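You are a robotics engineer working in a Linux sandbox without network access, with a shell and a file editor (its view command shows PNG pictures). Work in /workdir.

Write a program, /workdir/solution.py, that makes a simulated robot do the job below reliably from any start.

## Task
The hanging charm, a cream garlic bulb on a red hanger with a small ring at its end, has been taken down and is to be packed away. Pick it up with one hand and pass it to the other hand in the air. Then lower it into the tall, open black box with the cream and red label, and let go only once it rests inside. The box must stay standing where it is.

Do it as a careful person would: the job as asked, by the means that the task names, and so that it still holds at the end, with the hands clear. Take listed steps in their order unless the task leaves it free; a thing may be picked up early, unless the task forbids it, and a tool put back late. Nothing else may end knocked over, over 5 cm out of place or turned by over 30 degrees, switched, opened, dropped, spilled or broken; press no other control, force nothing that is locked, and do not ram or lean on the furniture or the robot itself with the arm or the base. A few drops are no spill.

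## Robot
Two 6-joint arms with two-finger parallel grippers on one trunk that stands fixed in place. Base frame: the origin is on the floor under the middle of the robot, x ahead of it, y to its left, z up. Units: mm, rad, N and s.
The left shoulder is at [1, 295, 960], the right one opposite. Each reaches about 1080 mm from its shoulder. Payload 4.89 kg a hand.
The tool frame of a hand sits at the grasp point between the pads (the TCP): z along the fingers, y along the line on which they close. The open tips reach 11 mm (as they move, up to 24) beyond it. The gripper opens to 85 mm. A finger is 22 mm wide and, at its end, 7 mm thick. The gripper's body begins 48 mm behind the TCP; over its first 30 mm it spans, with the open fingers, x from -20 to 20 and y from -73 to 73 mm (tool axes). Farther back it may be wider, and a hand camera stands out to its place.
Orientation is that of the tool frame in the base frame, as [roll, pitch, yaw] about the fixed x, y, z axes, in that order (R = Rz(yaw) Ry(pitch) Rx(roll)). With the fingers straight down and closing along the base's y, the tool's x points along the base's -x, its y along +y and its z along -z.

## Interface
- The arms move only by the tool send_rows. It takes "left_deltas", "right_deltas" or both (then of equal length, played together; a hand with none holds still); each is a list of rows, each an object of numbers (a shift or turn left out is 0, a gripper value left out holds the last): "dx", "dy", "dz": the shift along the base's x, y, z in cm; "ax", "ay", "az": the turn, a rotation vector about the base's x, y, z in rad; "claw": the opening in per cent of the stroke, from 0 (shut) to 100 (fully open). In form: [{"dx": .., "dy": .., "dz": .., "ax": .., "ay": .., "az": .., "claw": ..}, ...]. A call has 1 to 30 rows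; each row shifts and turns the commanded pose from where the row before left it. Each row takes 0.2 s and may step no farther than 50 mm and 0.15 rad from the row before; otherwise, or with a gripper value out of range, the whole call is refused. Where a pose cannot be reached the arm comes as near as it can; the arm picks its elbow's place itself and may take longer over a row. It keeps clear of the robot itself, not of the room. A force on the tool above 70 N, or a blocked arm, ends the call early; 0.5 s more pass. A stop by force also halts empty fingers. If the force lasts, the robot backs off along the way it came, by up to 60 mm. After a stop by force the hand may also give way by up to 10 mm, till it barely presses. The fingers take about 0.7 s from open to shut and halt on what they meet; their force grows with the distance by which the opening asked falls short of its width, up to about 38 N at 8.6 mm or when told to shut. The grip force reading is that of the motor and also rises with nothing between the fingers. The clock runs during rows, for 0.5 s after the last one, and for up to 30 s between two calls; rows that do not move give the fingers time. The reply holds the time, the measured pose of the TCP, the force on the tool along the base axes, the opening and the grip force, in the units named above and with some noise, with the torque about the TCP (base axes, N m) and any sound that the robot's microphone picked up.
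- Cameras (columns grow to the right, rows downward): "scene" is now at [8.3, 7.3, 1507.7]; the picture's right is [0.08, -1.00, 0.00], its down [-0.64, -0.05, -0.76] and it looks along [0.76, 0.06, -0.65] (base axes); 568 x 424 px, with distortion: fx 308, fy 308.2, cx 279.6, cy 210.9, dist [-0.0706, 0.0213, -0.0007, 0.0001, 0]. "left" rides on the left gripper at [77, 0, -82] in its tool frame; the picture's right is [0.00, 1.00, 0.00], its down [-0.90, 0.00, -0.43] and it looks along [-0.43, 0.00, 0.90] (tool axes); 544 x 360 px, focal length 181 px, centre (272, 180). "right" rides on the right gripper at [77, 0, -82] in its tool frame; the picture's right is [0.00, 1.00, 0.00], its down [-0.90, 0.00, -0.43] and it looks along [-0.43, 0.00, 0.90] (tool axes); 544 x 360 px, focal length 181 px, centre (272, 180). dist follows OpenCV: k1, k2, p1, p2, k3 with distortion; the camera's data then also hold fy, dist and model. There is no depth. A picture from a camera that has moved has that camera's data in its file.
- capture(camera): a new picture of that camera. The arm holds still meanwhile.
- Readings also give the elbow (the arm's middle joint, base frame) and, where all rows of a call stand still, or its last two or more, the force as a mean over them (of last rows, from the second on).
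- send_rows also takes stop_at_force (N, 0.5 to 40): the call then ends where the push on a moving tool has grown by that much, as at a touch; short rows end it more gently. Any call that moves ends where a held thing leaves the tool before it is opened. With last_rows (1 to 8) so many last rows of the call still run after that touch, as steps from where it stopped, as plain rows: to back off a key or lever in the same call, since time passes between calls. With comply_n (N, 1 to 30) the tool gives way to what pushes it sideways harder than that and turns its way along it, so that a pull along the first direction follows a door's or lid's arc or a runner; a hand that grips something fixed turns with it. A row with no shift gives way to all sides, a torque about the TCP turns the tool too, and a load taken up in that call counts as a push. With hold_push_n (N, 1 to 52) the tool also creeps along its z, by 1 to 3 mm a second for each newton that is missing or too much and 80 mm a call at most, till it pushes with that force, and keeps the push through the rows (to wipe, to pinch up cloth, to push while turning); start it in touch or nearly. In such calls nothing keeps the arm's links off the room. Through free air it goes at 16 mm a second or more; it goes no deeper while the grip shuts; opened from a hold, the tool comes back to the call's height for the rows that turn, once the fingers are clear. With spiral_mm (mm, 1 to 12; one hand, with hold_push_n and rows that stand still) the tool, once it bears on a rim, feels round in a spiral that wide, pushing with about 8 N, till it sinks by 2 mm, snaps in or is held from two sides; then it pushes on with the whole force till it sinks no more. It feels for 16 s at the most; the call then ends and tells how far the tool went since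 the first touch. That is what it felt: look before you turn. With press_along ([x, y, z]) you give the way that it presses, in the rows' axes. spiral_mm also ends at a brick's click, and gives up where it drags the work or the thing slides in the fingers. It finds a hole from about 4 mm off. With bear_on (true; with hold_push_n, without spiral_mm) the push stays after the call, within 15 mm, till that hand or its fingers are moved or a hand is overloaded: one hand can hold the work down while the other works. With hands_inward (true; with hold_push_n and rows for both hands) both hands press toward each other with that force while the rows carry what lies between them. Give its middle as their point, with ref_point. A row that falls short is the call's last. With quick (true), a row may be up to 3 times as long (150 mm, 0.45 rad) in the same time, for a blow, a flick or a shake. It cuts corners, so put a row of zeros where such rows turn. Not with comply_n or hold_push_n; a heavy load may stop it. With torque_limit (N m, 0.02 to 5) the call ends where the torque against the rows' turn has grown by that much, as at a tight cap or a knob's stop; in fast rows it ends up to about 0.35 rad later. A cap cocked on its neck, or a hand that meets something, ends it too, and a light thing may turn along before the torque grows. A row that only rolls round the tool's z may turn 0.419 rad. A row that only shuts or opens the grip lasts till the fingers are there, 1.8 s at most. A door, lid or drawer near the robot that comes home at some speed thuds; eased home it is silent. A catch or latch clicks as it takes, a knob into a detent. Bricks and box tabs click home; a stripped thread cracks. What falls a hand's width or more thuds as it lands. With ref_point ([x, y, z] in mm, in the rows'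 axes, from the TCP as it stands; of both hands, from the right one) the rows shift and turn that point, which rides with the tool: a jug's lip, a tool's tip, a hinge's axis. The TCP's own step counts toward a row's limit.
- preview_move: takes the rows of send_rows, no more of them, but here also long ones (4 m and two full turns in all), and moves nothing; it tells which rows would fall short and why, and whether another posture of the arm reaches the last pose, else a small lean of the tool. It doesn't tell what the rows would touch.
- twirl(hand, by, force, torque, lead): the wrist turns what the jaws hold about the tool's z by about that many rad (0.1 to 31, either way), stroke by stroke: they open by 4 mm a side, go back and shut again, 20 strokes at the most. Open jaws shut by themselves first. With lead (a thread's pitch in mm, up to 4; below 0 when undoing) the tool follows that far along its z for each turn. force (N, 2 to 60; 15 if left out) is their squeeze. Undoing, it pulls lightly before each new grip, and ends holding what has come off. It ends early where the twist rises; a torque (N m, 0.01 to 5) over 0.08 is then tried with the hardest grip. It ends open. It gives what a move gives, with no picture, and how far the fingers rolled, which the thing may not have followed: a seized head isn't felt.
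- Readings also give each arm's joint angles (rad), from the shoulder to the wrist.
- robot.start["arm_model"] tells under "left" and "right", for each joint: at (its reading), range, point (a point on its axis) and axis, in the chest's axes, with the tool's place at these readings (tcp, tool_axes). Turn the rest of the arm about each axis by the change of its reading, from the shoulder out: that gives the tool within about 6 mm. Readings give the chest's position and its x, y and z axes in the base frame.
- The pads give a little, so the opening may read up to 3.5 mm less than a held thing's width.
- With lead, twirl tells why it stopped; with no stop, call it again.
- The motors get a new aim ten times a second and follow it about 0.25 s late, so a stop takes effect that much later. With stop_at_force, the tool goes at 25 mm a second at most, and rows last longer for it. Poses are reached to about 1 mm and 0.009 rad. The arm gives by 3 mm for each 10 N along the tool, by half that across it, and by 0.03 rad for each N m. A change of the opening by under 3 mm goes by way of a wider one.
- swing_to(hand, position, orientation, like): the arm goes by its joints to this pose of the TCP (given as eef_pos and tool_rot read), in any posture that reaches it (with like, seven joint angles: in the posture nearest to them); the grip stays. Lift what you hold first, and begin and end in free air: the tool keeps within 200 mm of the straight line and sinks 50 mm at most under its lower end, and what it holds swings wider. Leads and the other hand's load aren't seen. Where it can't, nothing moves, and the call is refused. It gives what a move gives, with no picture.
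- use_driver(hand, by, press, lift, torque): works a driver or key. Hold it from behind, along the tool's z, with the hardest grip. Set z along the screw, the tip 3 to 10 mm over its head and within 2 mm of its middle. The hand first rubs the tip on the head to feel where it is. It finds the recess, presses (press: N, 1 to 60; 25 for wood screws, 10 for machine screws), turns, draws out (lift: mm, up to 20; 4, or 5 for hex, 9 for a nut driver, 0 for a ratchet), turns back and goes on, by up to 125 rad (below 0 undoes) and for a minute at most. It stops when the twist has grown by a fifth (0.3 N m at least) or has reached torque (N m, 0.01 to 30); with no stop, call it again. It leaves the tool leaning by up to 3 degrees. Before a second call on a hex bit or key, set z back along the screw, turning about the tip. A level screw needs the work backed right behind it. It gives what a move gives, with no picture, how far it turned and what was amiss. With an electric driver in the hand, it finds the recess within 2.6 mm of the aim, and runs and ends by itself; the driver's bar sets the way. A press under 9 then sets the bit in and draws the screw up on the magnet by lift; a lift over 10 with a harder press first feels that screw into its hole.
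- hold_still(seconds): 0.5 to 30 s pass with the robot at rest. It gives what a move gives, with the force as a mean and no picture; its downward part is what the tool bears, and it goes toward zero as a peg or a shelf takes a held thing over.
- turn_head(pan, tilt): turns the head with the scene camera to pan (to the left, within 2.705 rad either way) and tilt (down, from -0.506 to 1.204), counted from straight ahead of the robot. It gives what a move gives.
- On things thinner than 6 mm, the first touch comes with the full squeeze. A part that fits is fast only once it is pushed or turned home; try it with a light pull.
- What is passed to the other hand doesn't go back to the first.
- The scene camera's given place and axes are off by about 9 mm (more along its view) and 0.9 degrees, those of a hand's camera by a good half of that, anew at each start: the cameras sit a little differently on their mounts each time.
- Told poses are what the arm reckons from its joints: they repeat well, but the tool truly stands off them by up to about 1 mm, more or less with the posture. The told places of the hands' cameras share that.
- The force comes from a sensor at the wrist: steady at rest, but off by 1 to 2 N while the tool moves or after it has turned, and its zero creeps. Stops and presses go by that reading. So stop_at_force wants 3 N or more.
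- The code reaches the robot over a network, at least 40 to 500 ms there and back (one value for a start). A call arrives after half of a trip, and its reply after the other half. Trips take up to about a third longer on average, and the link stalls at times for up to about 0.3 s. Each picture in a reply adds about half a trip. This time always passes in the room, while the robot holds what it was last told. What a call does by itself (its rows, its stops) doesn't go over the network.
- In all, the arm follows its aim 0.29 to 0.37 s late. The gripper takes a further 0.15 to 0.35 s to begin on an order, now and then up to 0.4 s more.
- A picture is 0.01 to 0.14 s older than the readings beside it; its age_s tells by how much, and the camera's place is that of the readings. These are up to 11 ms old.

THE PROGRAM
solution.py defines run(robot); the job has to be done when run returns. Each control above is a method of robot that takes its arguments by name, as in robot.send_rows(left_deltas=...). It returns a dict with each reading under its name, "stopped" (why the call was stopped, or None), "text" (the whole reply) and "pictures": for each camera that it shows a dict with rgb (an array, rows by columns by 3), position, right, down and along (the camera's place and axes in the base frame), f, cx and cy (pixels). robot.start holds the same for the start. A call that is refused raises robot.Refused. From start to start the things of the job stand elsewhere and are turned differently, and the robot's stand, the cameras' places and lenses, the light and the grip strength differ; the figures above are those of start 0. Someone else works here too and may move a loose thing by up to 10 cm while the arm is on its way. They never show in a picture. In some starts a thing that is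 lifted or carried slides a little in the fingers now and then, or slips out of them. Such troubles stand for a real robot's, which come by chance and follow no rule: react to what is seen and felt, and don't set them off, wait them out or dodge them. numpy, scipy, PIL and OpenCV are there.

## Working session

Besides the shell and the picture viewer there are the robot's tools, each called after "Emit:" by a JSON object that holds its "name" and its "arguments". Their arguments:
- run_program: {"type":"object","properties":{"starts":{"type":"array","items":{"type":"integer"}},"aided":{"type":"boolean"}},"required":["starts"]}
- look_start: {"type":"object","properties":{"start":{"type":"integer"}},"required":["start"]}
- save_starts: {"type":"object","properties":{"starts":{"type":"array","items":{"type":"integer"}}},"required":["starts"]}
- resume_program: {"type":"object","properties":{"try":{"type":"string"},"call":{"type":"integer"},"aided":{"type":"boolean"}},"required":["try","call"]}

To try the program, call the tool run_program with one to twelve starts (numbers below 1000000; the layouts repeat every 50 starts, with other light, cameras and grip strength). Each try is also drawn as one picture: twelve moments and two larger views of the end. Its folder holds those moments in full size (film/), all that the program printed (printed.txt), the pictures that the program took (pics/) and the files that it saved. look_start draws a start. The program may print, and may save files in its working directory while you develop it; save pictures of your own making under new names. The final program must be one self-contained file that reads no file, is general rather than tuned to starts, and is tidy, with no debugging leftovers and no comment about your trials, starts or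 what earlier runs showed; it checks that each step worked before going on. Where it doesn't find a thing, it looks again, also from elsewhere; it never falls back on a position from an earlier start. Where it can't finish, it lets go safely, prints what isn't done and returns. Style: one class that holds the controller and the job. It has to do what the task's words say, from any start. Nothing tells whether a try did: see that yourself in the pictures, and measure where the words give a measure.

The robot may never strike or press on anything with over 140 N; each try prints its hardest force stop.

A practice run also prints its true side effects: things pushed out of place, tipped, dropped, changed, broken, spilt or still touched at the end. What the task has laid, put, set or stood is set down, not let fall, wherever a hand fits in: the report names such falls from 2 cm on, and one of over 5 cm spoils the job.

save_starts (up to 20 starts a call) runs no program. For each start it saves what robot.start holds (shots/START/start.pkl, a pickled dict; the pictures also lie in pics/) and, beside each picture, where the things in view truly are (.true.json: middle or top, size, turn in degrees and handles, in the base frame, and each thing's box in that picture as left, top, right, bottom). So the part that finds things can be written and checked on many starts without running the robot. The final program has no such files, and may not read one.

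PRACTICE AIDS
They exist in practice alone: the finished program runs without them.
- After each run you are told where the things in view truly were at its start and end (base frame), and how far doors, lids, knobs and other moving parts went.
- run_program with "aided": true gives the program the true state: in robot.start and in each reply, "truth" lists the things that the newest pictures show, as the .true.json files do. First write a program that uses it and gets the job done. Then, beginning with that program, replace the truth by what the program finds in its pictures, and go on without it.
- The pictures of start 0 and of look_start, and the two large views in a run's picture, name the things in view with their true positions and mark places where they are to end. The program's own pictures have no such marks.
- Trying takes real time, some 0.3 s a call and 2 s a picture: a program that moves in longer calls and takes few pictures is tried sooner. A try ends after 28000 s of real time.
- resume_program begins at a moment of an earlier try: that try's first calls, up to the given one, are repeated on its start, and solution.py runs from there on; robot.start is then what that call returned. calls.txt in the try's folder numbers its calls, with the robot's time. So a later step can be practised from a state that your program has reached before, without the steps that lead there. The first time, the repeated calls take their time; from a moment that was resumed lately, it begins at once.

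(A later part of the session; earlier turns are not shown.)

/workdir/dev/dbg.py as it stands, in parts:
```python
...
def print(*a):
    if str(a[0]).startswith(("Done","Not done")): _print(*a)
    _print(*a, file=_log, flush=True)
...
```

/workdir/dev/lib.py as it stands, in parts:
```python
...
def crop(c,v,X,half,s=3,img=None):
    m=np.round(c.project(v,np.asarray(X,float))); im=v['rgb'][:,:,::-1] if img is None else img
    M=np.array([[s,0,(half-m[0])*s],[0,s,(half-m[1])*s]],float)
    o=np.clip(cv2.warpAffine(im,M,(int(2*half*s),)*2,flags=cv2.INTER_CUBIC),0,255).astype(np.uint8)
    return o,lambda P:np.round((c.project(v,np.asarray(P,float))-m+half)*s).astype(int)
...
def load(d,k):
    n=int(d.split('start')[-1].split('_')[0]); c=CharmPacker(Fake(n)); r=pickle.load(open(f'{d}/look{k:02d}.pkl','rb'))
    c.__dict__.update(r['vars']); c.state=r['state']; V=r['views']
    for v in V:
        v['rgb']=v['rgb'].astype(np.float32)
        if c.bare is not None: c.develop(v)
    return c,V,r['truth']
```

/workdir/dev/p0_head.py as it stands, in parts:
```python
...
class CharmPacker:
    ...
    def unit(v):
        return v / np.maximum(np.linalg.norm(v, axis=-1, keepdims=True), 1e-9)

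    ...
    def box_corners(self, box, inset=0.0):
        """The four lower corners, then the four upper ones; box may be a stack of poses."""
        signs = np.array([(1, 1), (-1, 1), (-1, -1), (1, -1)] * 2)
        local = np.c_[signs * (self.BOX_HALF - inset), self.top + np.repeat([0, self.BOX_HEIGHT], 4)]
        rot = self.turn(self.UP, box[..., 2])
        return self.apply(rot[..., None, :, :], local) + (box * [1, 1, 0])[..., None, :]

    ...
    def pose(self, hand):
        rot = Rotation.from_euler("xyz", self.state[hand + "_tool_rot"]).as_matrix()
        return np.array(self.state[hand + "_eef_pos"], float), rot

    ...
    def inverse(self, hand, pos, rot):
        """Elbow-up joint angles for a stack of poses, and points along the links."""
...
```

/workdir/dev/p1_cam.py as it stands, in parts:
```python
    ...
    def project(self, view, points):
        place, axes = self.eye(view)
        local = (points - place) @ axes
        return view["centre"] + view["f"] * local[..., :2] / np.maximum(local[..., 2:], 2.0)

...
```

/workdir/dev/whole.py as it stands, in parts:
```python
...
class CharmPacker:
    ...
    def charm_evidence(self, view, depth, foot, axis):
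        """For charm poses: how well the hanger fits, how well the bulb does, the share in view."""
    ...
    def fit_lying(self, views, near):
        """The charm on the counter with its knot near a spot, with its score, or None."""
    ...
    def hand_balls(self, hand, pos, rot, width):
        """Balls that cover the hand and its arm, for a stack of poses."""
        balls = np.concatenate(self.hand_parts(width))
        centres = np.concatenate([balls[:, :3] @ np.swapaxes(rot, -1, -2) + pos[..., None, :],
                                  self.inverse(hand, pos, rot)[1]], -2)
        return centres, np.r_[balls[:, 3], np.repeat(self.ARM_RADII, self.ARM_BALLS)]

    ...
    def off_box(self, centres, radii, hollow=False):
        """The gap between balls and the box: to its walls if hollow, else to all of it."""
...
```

```bash
cd /workdir && echo 203; grep '^LYING\|^FIND' runs/013_start203/log.txt | cut -c1-150 | tail -n +4; echo 207; grep '^LYING\|^FIND' runs/013_start207/log.txt | cut -c1-150| tail -n +4; echo 261; sed -n '/HOOK/,$p' runs/013_start261/log.txt | grep -v '^look\|^Setb' | cut -c1-250 | head -48
```

```text
203
FIND NONE [840.0, 56.0, 1009.0] [-0.01 -0.06 -0.    0.58  0.48  0.79 -0.2   0.82  1.    1.    1.    0.96] [0.   0.   0.13 0.16 0.22 0.   0.25 0.3  0. 
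FIND NONE [840.0, 56.0, 1009.0] [-0.    0.58  0.    0.21 -0.17  0.79 -0.03  0.91  1.    0.96  1.    1.  ] [ 0.   -0.    0.55  0.    0.    0.17  0.05  
FIND NONE [840.0, 56.0, 1009.0] [-0.    0.56 -0.   -0.   -0.06  0.84  0.72  0.92  1.    0.96  1.    1.  ] [ 0.1   0.06  0.   -0.    0.13  0.53  0.    
FIND NONE [840.0, 56.0, 1009.0] [-0.    0.01  0.61  0.    0.91  0.55  0.82  0.42  1.    0.33  0.99  0.  ] [-0.01  0.08  0.    0.7   0.59  0.97  0.4   
FIND [859.4  24.1 955. ] az -55 tilt 96 ERR [ 19.4 -31.9 -54. ] 81.5 [0.54 0.   0.4  0.   0.79 0.42 0.52 0.   0.99 0.   0.9  0.  ] [0.   0.68 0.   0. 
LYING 26.6 [871.2  33.5 958.4] az -36 tilt 93 ERR [ 31.2 -22.5 -50.6] 77.8 [0.22 0.59 0.82 0.11 0.19 0.96]
LYING 21.3 [876.1  43.6 951.5] az -24 tilt 100 ERR [ 36.1 -12.4 -57.5] 84.8 [0.   0.51 0.79 0.46 0.44 0.93]
LYING 6.1 [875.1  43.8 954.9] az -26 tilt 95 ERR [ 35.1 -12.2 -54.1] 80.5 [0.   0.49 0.56 0.39 0.56 0.94]
FIND NONE [842.0, 52.0, 1008.0] [0.01 0.27 0.28 0.24 0.56 0.72] [0.   0.5  0.2  0.22 1.   0.5 ] [0.53 0.05 0.   0.31 0.19 0.78] [0.   0.   0.27 0.45 0
LYING inf NONE [842.0, 52.0, 1008.0]
FIND NONE [840.0, 56.0, 1009.0] [0.   0.45 0.22 0.01 0.35 0.5  0.55 0.53 0.53 0.94 1.   0.56] [-0.    0.66 -0.01  0.    0.16  0.08  0.19  0.42  0.91  
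FIND NONE [840.0, 56.0, 1009.0] [-0.    0.6  -0.    0.19 -0.06  0.83  0.    0.89  1.    0.95  1.    1.  ] [0.   0.05 0.6  0.   0.16 0.   0.05 0.   0. 
FIND NONE [840.0, 56.0, 1009.0] [-0.    0.61 -0.    0.01 -0.04  0.82  0.68  0.93  1.    0.96  1.    1.  ] [0.19 0.14 0.   0.   0.   0.2  0.   0.   0.9
FIND NONE [840.0, 56.0, 1009.0] [0.04 0.   0.61 0.   0.86 0.57 0.85 0.45 1.   0.33 0.99 0.  ] [-0.    0.09  0.    0.69  0.54  0.94  0.43  0.72  1.    
FIND [859.8  24.3 955.4] az -55 tilt 96 ERR [ 19.8 -31.7 -53.6] 81.1 [0.51 0.   0.38 0.   0.77 0.45 0.56 0.   0.99 0.   0.9  0.  ] [0.   0.64 0.   0. 
LYING 24.1 [870.6  32.6 957. ] az -37 tilt 94 ERR [ 30.6 -23.4 -52. ] 79.3 [0.34 0.59 0.79 0.09 0.17 0.96]
LYING 21.2 [875.8  43.3 951.7] az -24 tilt 100 ERR [ 35.8 -12.7 -57.3] 85.0 [0.   0.5  0.83 0.47 0.42 0.93]
FIND [ 729.  -141.3  951.6] az -85 tilt 100 ERR [-111.  -197.3  -57.4] 85.0 [0.   0.46 0.42 0.36 0.53 0.94] [0.   0.55 0.46 0.24 0.58 0.93] [0.   0.66
LYING 267.6 [ 729.  -141.3  951.6] az -85 tilt 100 ERR [-111.  -197.3  -57.4] 85.0
FIND [878.5  82.5 955.2] az 22 tilt 96 ERR [ 38.5  26.5 -53.8] 81.4 [-0.    0.04  0.31  0.56  1.    1.  ] [0.53 0.   0.86 0.   1.   0.  ] [0.   0.32 0
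LYING 321.5 [878.5  82.5 955.2] az 22 tilt 96 ERR [ 38.5  26.5 -53.8] 81.4
FIND [841.6  15.8 954.5] az -78 tilt 97 ERR [  1.6 -40.2 -54.5] 82.0 [0.   0.49 0.08 0.25 1.   0.94] [0.63 0.   0.76 0.06 0.54 0.56] [0.01 0.76 0.29 0
LYING 126.2 [841.6  15.8 954.5] az -78 tilt 97 ERR [  1.6 -40.2 -54.5] 82.0
LYING 36.4 [860.1  27.2 957.1] az -52 tilt 95 ERR [ 20.1 -28.8 -51.9] 79.8 [0.57 0.44 0.49 0.65 0.33 0.95]
207
FIND [774.6  75.9 951.9] az -143 tilt 100 ERR [ 0.6 -1.1 -0.1] -1.1 [0.65 0.53 0.5  0.49 0.26 0.85 0.25 0.93 0.94 0.61 1.   1.  ] [0.   0.   0.   0.  
LYING 96.0 [782.1  84.  957. ] az 40 tilt 95 ERR [8.1 7.  5. ] -5.5 [0.65 0.8  0.04 0.15 0.5  0.43]
LYING 96.3 [773.9  77.  953.5] az -142 tilt 98 ERR [-0.1 -0.   1.5] -2.6 [0.53 0.59 0.51 0.73 1.   1.  ]
LYING 96.1 [782.7  83.6 956.8] az 40 tilt 97 ERR [8.7 6.6 4.8] -4.3 [0.65 0.76 0.06 0.14 0.5  0.43]
LYING 95.8 [773.8  76.8 952.9] az -142 tilt 99 ERR [-0.2 -0.2  0.9] -2.0 [0.54 0.62 0.51 0.72 1.   1.  ]
LYING 3.7 [773.1  75.3 955.1] az -141 tilt 98 ERR [-0.9 -1.7  3.1] -3.5 [0.54 0.59 0.84 0.67 1.   0.81]
LYING 1.4 [773.1  75.7 954.6] az -142 tilt 98 ERR [-0.9 -1.3  2.6] -2.6 [0.44 0.53 0.78 0.85 1.   0.53]
261
HOOK offset
  #25 send_rows t=52.9 L[881.1, 186.6, 1060.9] w43.2 F[0.7, -0.2, -0.2] R[879.9, 73.3, 1064.3] w33.9 F[-0.2, 0.5, -0.9]
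  #26 send_rows t=54.6 L[880.9, 186.3, 1060.8] w43.2 F[0.3, -1.3, -0.8] R[879.6, 72.8, 1064.4] w10.2 F[0.3, 0.8, -0.8]
  #27 send_rows t=56.3 L[880.8, 186.3, 1060.8] w65.6 F[0.7, -0.3, -0.3] R[879.5, 72.9, 1064.5] w0.0 F[-0.1, 0.3, -0.7]
  #28 hold_still t=57.8 L[880.8, 186.3, 1060.8] w65.6 F[0.8, -0.2, -0.5] R[879.6, 72.8, 1064.5] w0.0 F[0.2, 0.2, -0.8]
RAISE pass_over the charm slipped out of the fingers
  #29 send_rows t=58.6 L[880.9, 186.4, 1060.6] w65.6 F[1.1, -0.3, 0.0] R[879.6, 72.8, 1064.4] w0.0 F[-0.1, 0.2, -0.9] stopped in row 1 (right hand): the held thing left the tool; the commanded pose is now the measured one
== search
  #32 send_rows t=63.2 L[721.0, 170.1, 1281.2] w65.6 F[-7.0, 1.1, -3.0] R[720.6, -170.2, 1281.3] w0.0 F[-1.0, 0.9, 1.5]
BOX True [ 904.3  -313.49    1.81] ERR [ 1.3 -1.5] -0.1 [0.34 2.  ] [0.09 1.38] [0.07 2.16] [0.34 2.  ] [0.34 5.67]
red in box 0
FIND [886.8  79.7 956.7] az -86 tilt 95 ERR [ 0.8 -0.3  1.7] -0.8 [0.69 0.82 0.52 0.47 0.93 0.58 0.63 0.81 1.   0.98 1.   1.  ] [0.   0.   0.   0.1  0.   0.   0.   0.38 0.   0.   0.   1.  ] [0.   0.   0.07 0.04 0.   0.   0.28 0.36 0.   0.   1.   1.  
== pick
pick plans [(np.float64(3.5), 'right', 'stem'), (np.float64(24.9), 'right', 'bulb')]
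  #35 send_rows t=73.3 L[848.9, 74.3, 1136.3] w85.1 F[0.6, 0.4, -0.2] R[889.4, -0.7, 1030.1] w33.9 F[-0.3, 0.9, 3.2]
BOX False [ 904.3  -313.49    1.81] ERR [ 1.3 -1.5] -0.1 [0.09 0.69] [0.15 0.84] [0.11 1.  ] [0. 0.]
LYING 4.1 [887.3  80.  954. ] az -85 tilt 98 ERR [ 1.3 -0.  -1. ] 1.7 [0.65 0.76 0.59 0.88 1.   1.  ]
  #38 send_rows t=78.6 L[848.8, 74.2, 1136.3] w85.1 F[0.0, -0.3, 0.1] R[889.8, 37.8, 972.6] w33.9 F[-0.3, -0.1, 0.1]
  #39 send_rows t=83.9 L[847.0, 74.7, 1136.9] w85.1 F[0.8, -0.2, -0.1] R[889.8, 39.3, 967.9] w33.9 F[-0.2, -0.1, -0.3] the right forearm leant on something, up to 52 N hardest press of base, trunk or arm so far: 52 N
RAISE pick an arm fell short of its goal
  #40 send_rows t=87.0 L[848.8, 74.3, 1135.4] w85.1 F[0.4, 0.2, 0.2] R[889.0, -2.4, 1013.9] w33.9 F[0.2, 0.4, -0.4] the right forearm leant on something, up to 52 N hardest press of base, trunk or arm so far: 52 N
== pick
pick plans [(np.float64(6.2), 'right', 'stem'), (np.float64(25.0), 'right', 'bulb')]
detour (1, 0)
  #41 send_rows t=93.9 L[858.0, 62.5, 1086.7] w85.1 F[0.5, -0.3, -0.4] R[886.9, -2.3, 1027.6] w33.9 F[0.3, -0.8, -3.9] hardest press of base, trunk or arm so far: 52 N
BOX False [ 904.3  -313.49    1.81] ERR [1.3 8.5] -0.1 [0.15 0.64] [0.   0.03] [0.35 0.02] [0. 0.]
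LYING 4.8 [886.7  79.9 957.1] az -86 tilt 95 ERR [ 0.7 -0.1  2.1] -1.3 [0.74 0.73 0.61 0.6  1.   0.79]
  #44 send_rows t=99.4 L[858.0, 62.6, 1086.8] w85.1 F[0.1, -0.3, 0.2] R[887.7, 38.0, 982.6] w33.9 F[0.0, -0.2, -0.1] hardest press of base, trunk or arm so far: 52 N
  #45 send_rows t=104.7 L[856.3, 63.2, 1088.1] w85.1 F[0.7, -1.3, -0.7] R[886.6, 39.0, 974.7] w33.9 F[0.2, 0.3, -0.1] the right forearm leant on something, up to 39 N hardest press of base, trunk or arm so far: 52 N
RAISE pick an arm fell short of its goal
  #46 send_rows t=107.7 L[858.0, 62.4, 1086.7] w85.1 F[-0.2, -0.9, -0.1] R[886.9, -4.2, 1016.7] w33.9 F[0.1, 0.1, -0.3] the right forearm leant on something, up to 39 N hardest press of base, trunk or arm so far: 52 N
== pick
pick plans [(np.float64(3.1), 'right', 'stem'), (np.float64(24.9), 'right', 'bulb')]
  #47 send_rows t=114.3 L[848.9, 74.4, 1136.0] w85.1 F[0.4, -0.5, -0.9] R[889.1, -2.2, 1030.8] w33.9 F[-0.7, 1.2, 3.5] hardest press of base, trunk or arm so far: 52 N
BOX False [ 904.3  -313.49    1.81] ERR [-6.7 12.5] 0.9 [0.09 0.69] [0.15 0.8 ] [0.11 0.97] [0. 0.]
LYING 4.8 [886.8  79.9 954. ] az -86 tilt 98 ERR [ 0.8 -0.1 -1. ] 1.7 [0.62 0.73 0.63 0.88 1.   1.  ]
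  #50 send_rows t=119.9 L[848.9, 74.3, 1136.0] w85.1 F[0.2, -0.6, -0.9] R[889.3, 38.8, 972.4] w33.9 F[-0.1, 0.2, 0.8] hardest press of base, trunk or arm so far: 52 N
  #51 send_rows t=122.3 L[848.9, 74.3, 1136.0] w85.1 F[0.0, 0.1, -0.7] R[889.1, 38.4, 966.2] w33.9 F[0.2, -0.2, 0.8] hardest press of base, trunk or arm so far: 52 N stopped in row 9 (right hand): the force on the tool changed by as much as was asked
touch True [ 0.12 -0.07  4.28] [0.2, -0.2, 0.8]
  #52 send_rows t=124.3 L[848.9, 74.3, 1136.0] w85.1 F[-0.3, 0.0, -0.7] R[889.2, 38.6, 967.3] w33.9 F[0.1, -0.5, 0.0] hardest press of base, trunk or arm so far: 52 N
LYING 1.9 [886.9  79.3 955.3] az -85 tilt 97 ERR [ 0.9 -0.7  0.3] 1.0 [0.6  0.75 0.67 0.89 0.5  1.  ]
  #55 send_rows t=126.8 L[848.9, 74.3, 1136.0] w85.1 F[-0.4, -0.1, -0.5] R[889.2, 38.5, 967.3] w6.7 F[0.2, -0.5, -0.3] hardest press of base, trunk or arm so far: 52 N
  #56 send_rows t=129.9 L[848.9, 74.3, 1136.0] w85.1 F[0.5, 0.0, -0.4] R[888.4, -1.0, 1030.0] w6.7 F[0.2, -0.5, -1.1] hardest press of base, trunk or arm so far: 52 N
stow plan 5.1 0.77 [21.18 31.46]
== stow
detour (1, 0)
  #57 send_rows t=136.5 L[858.4, -150.8, 1102.9] w85.1 F[2.7, -0.3, -0.3] R[920.0, -325.3, 1204.6] w6.7 F[-0.4, 0.4, -1.6] hardest press of base, trunk or arm so far: 52 N
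BOX True [ 911.26 -327.17    1.78] ERR [ 0.3 -1.2] -0.8 [0.33 1.78] [0.09 0.83] [0.06 1.  ] [0.33 1.78] [0.33 1.78]
```

View /workdir/runs/013_start261/film.png

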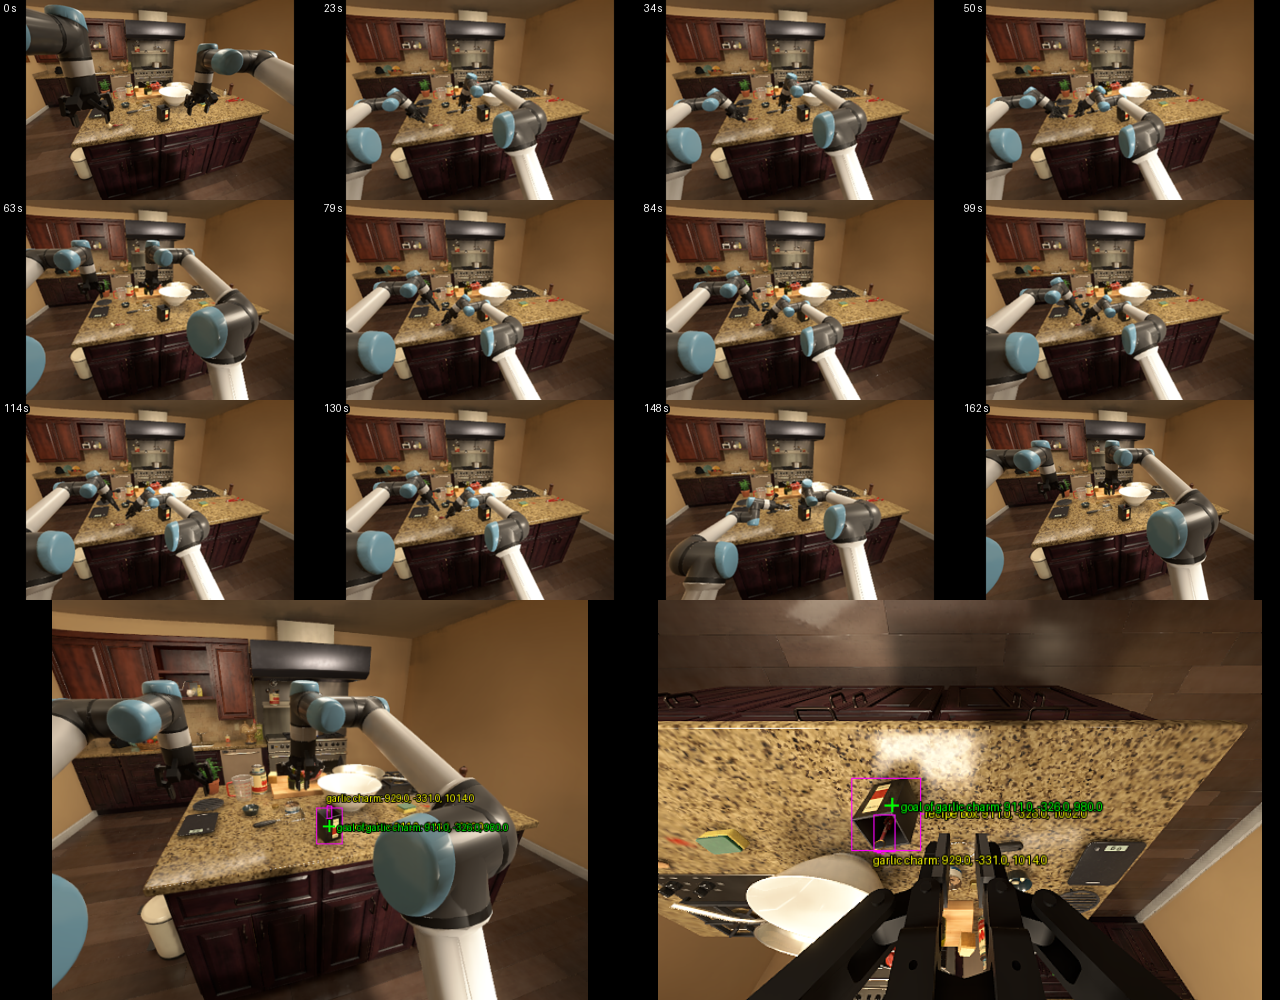

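```bash
cd /workdir/dev && cat > t14.py <<'EOF'
from lib import *
d='../runs/013_start261'
for k,p in ((10,[889.8,37.8,972.6]),(10,[889.8,39.3,967.9]),(11,[887.7,38,982.6]),(11,[886.6,39,974.7])):
    c,V,T=load(d,k); rot=c.pose('right')[1]
    ce,r=c.hand_balls('right',np.array(p),rot,34)
    g=np.array([c.off_box(ce[i:i+1],r[i:i+1]) for i in range(len(r))])
    print(k,g[:-16].min().round(),g[-10:].round(), c.inverse('right',np.array(p),rot)[0])
    print(c.inverse('right',*c.pose('right'))[0].round(3),c.state['right_joint angles'],c.state['right_elbow'],c.inverse('right',*c.pose('right'))[1][6])
print(ce[-6:],c.box_corners(c.box)[4:])
c,V,T=load(d,11)
ims=[]
for k,i in((10,0),(6,0)):
    c,V,T=load(d,k); v=V[i]; ce,r=c.hand_balls('right',*c.pose('right'),34)
    im=cv2.resize(np.clip(v['rgb'][:,:,::-1],0,255).astype(np.uint8),None,fx=1.5,fy=1.5)
    sph=c.unit(np.random.normal(size=(400,3)))
    for q,rr in zip(ce[-7:],r[-7:]):
        cv2.polylines(im,[cv2.convexHull((1.5*c.project(v,q+rr*sph)).astype(np.int32))],True,(0,255,0))
    ims.append(im)
cv2.imwrite('/tmp/a.png',np.hstack(ims))
EOF
python3 t14.py
```

```text
10 106.0 [383. 318. 253. 189. 126.  66.  16.  47. 107. 106.] [0.18 1.09 0.56 1.83 0.79 1.72]
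[0.13 1.02 0.53 1.7  0.79 1.66] [0.133, 1.026, 0.0, 0.529, 1.693, 0.785, 1.662] [418.8, -364.9, 1180.2] [ 420.05 -371.65 1180.5 ]
10 104.0 [381. 317. 252. 188. 125.  63.  11.  45. 106. 105.] [0.18 1.1  0.56 1.84 0.79 1.73]
[0.13 1.02 0.53 1.7  0.79 1.66] [0.133, 1.026, 0.0, 0.529, 1.693, 0.785, 1.662] [418.8, -364.9, 1180.2] [ 420.05 -371.65 1180.5 ]
11 102.0 [398. 333. 268. 203. 139.  77.  18.  45. 104. 100.] [ 0.17  1.04  0.68  1.98  0.76 -1.42]
[ 0.12  0.96  0.7   1.88  0.74 -1.49] [0.124, 0.965, 0.0, 0.695, 1.873, 0.745, -1.487] [406.1, -370.1, 1201.9] [ 406.62 -376.73 1202.02]
11 98.0 [397. 332. 267. 202. 138.  74.  13.  43. 102.  98.] [ 0.17  1.04  0.7   2.    0.76 -1.42]
[ 0.12  0.96  0.7   1.88  0.74 -1.49] [0.124, 0.965, 0.0, 0.695, 1.873, 0.745, -1.487] [406.1, -370.1, 1201.9] [ 406.62 -376.73 1202.02]
[[ 675.07 -312.66 1130.72]
 [ 738.5  -301.58 1119.75]
 [ 801.93 -290.5  1108.78]
 [ 790.4  -224.49 1108.78]
 [ 778.87 -158.49 1108.78]
 [ 826.42 -150.18 1121.9 ]] [[ 851.03 -283.38 1066.23]
 [ 871.16 -364.93 1066.23]
 [ 957.57 -343.6  1066.23]
 [ 937.44 -262.05 1066.23]]
```

View /tmp/a.png

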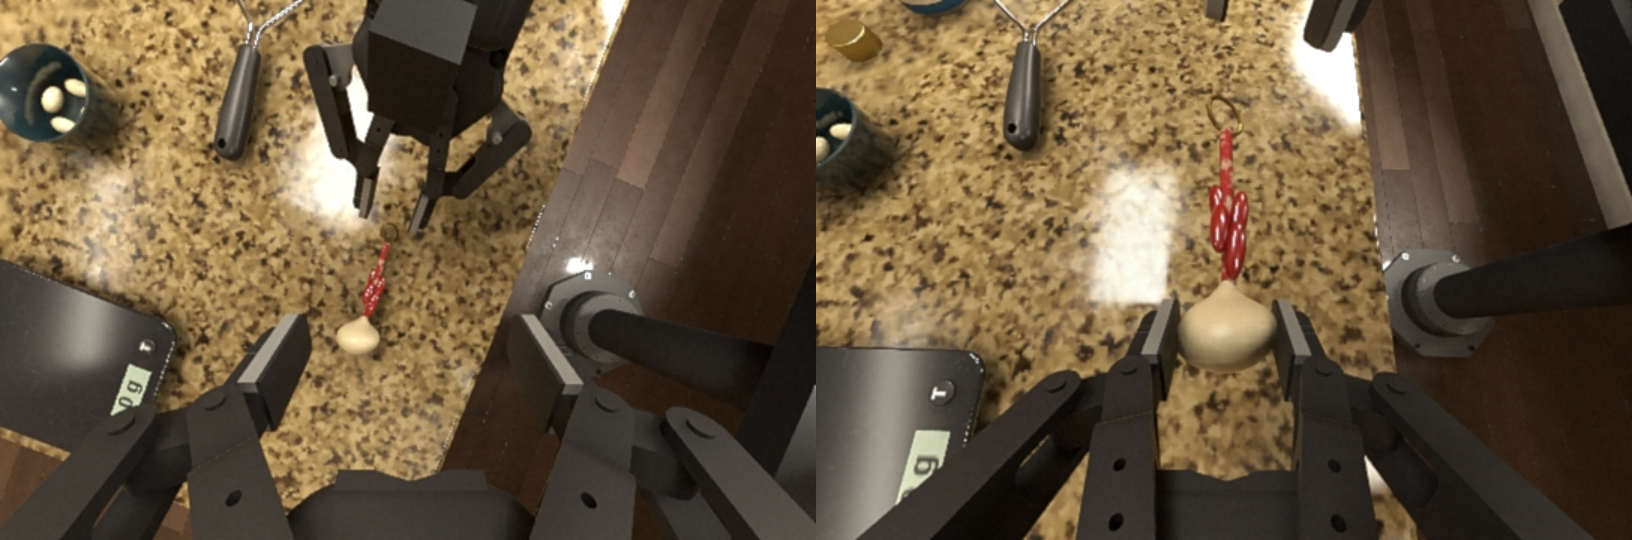

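```bash
cd /workdir/dev && grep -n '^look\|^LYING' ../runs/013_start207/log.txt | cut -c1-30 | tr '\n' ' '; cat > t15.py <<'EOF'
from lib import *
ims=[]
for d,k in(('../runs/013_start207',10),('../runs/013_start203',15)):
    c,V,T=load(d,k); t=T['garlic charm']
    for v in V:
        im,pr=crop(c,v,t['centre'],70,3); ims.append(im)
        if c.charm is not None:
            f,a=c.charm; print(np.ravel(c.charm_evidence(v,v['depth'],f[None],a[None])))
    for i in range(3):
        f,a=c.charm; r=c.fit_lying(V,f+66*a); print(r,c.dbg)
cv2.imwrite('/tmp/a.png',np.hstack(ims))
EOF
python3 t15.py
```

```text
3:look 1 5:look 2 7:look 3 14:look 4 16:LYING 1.3 [879.3  46.1 956. 18:look 5 19:LYING 0.6 [879.8  46.  956. 25:look 6 28:look 7 31:look 8 46:look 9 48:look 10 55:look 11 57:LYING 96.0 [782.1  84.  957 63:look 12 65:LYING 96.3 [773.9  77.  953 71:look 13 73:LYING 96.1 [782.7  83.6 956 79:look 14 81:LYING 95.8 [773.8  76.8 952 87:look 15 89:LYING 3.7 [773.1  75.3 955. 94:look 16 95:LYING 1.4 [773.1  75.7 954. 103:look 17 115:look 18 117:look 19 Traceback (most recent call last):
  File "/workdir/dev/t15.py", line 10, in <module>
    f,a=c.charm; r=c.fit_lying(V,f+66*a); print(r,c.dbg)
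    ^^^
TypeError: cannot unpack non-iterable NoneType object
```

View /tmp/a.png

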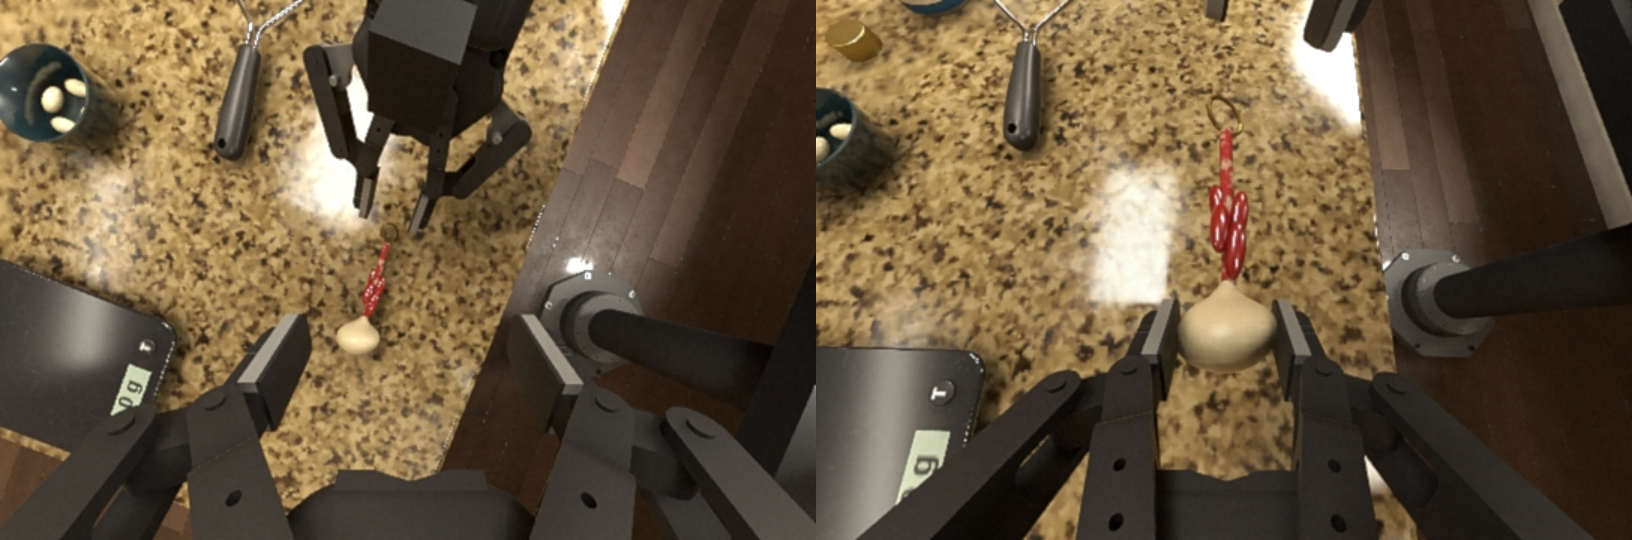

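```bash
cd /workdir/dev && sed -i "s/207',10/207',11/; s/203',15/203',16/" t15.py && python3 t15.py
```

```text
[0.51 0.38 1.  ]
[0.52 0.59 0.82]
((array([829.75, 118.92, 964.28]), array([-0.79, -0.6 , -0.12])), np.float64(1.8300162798111395)) [0.53 0.66 0.65 0.64 0.94 0.8 ]
((array([829.6 , 118.99, 964.56]), array([-0.79, -0.6 , -0.13])), np.float64(1.8251656316595348)) [0.54 0.67 0.65 0.62 0.94 0.8 ]
((array([723.92,  40.49, 964.06]), array([ 0.8 ,  0.6 , -0.09])), np.float64(1.5548124038468962)) [ 0.61  0.81 -0.04  0.36  0.5   0.42]
[0.   0.81 0.17]
[0.24 0.23 0.95]
((array([811.77,  72.12, 963.02]), array([ 0.9 , -0.41, -0.14])), np.float64(1.130066763893104)) [0.   0.52 0.8  0.43 0.44 0.94]
((array([811.84,  72.11, 962.91]), array([ 0.9 , -0.41, -0.13])), np.float64(1.1311053588652933)) [0.   0.52 0.8  0.43 0.44 0.94]
((array([811.79,  72.21, 962.94]), array([ 0.9 , -0.41, -0.13])), np.float64(1.1298649866643338)) [0.   0.52 0.8  0.43 0.44 0.94]
```

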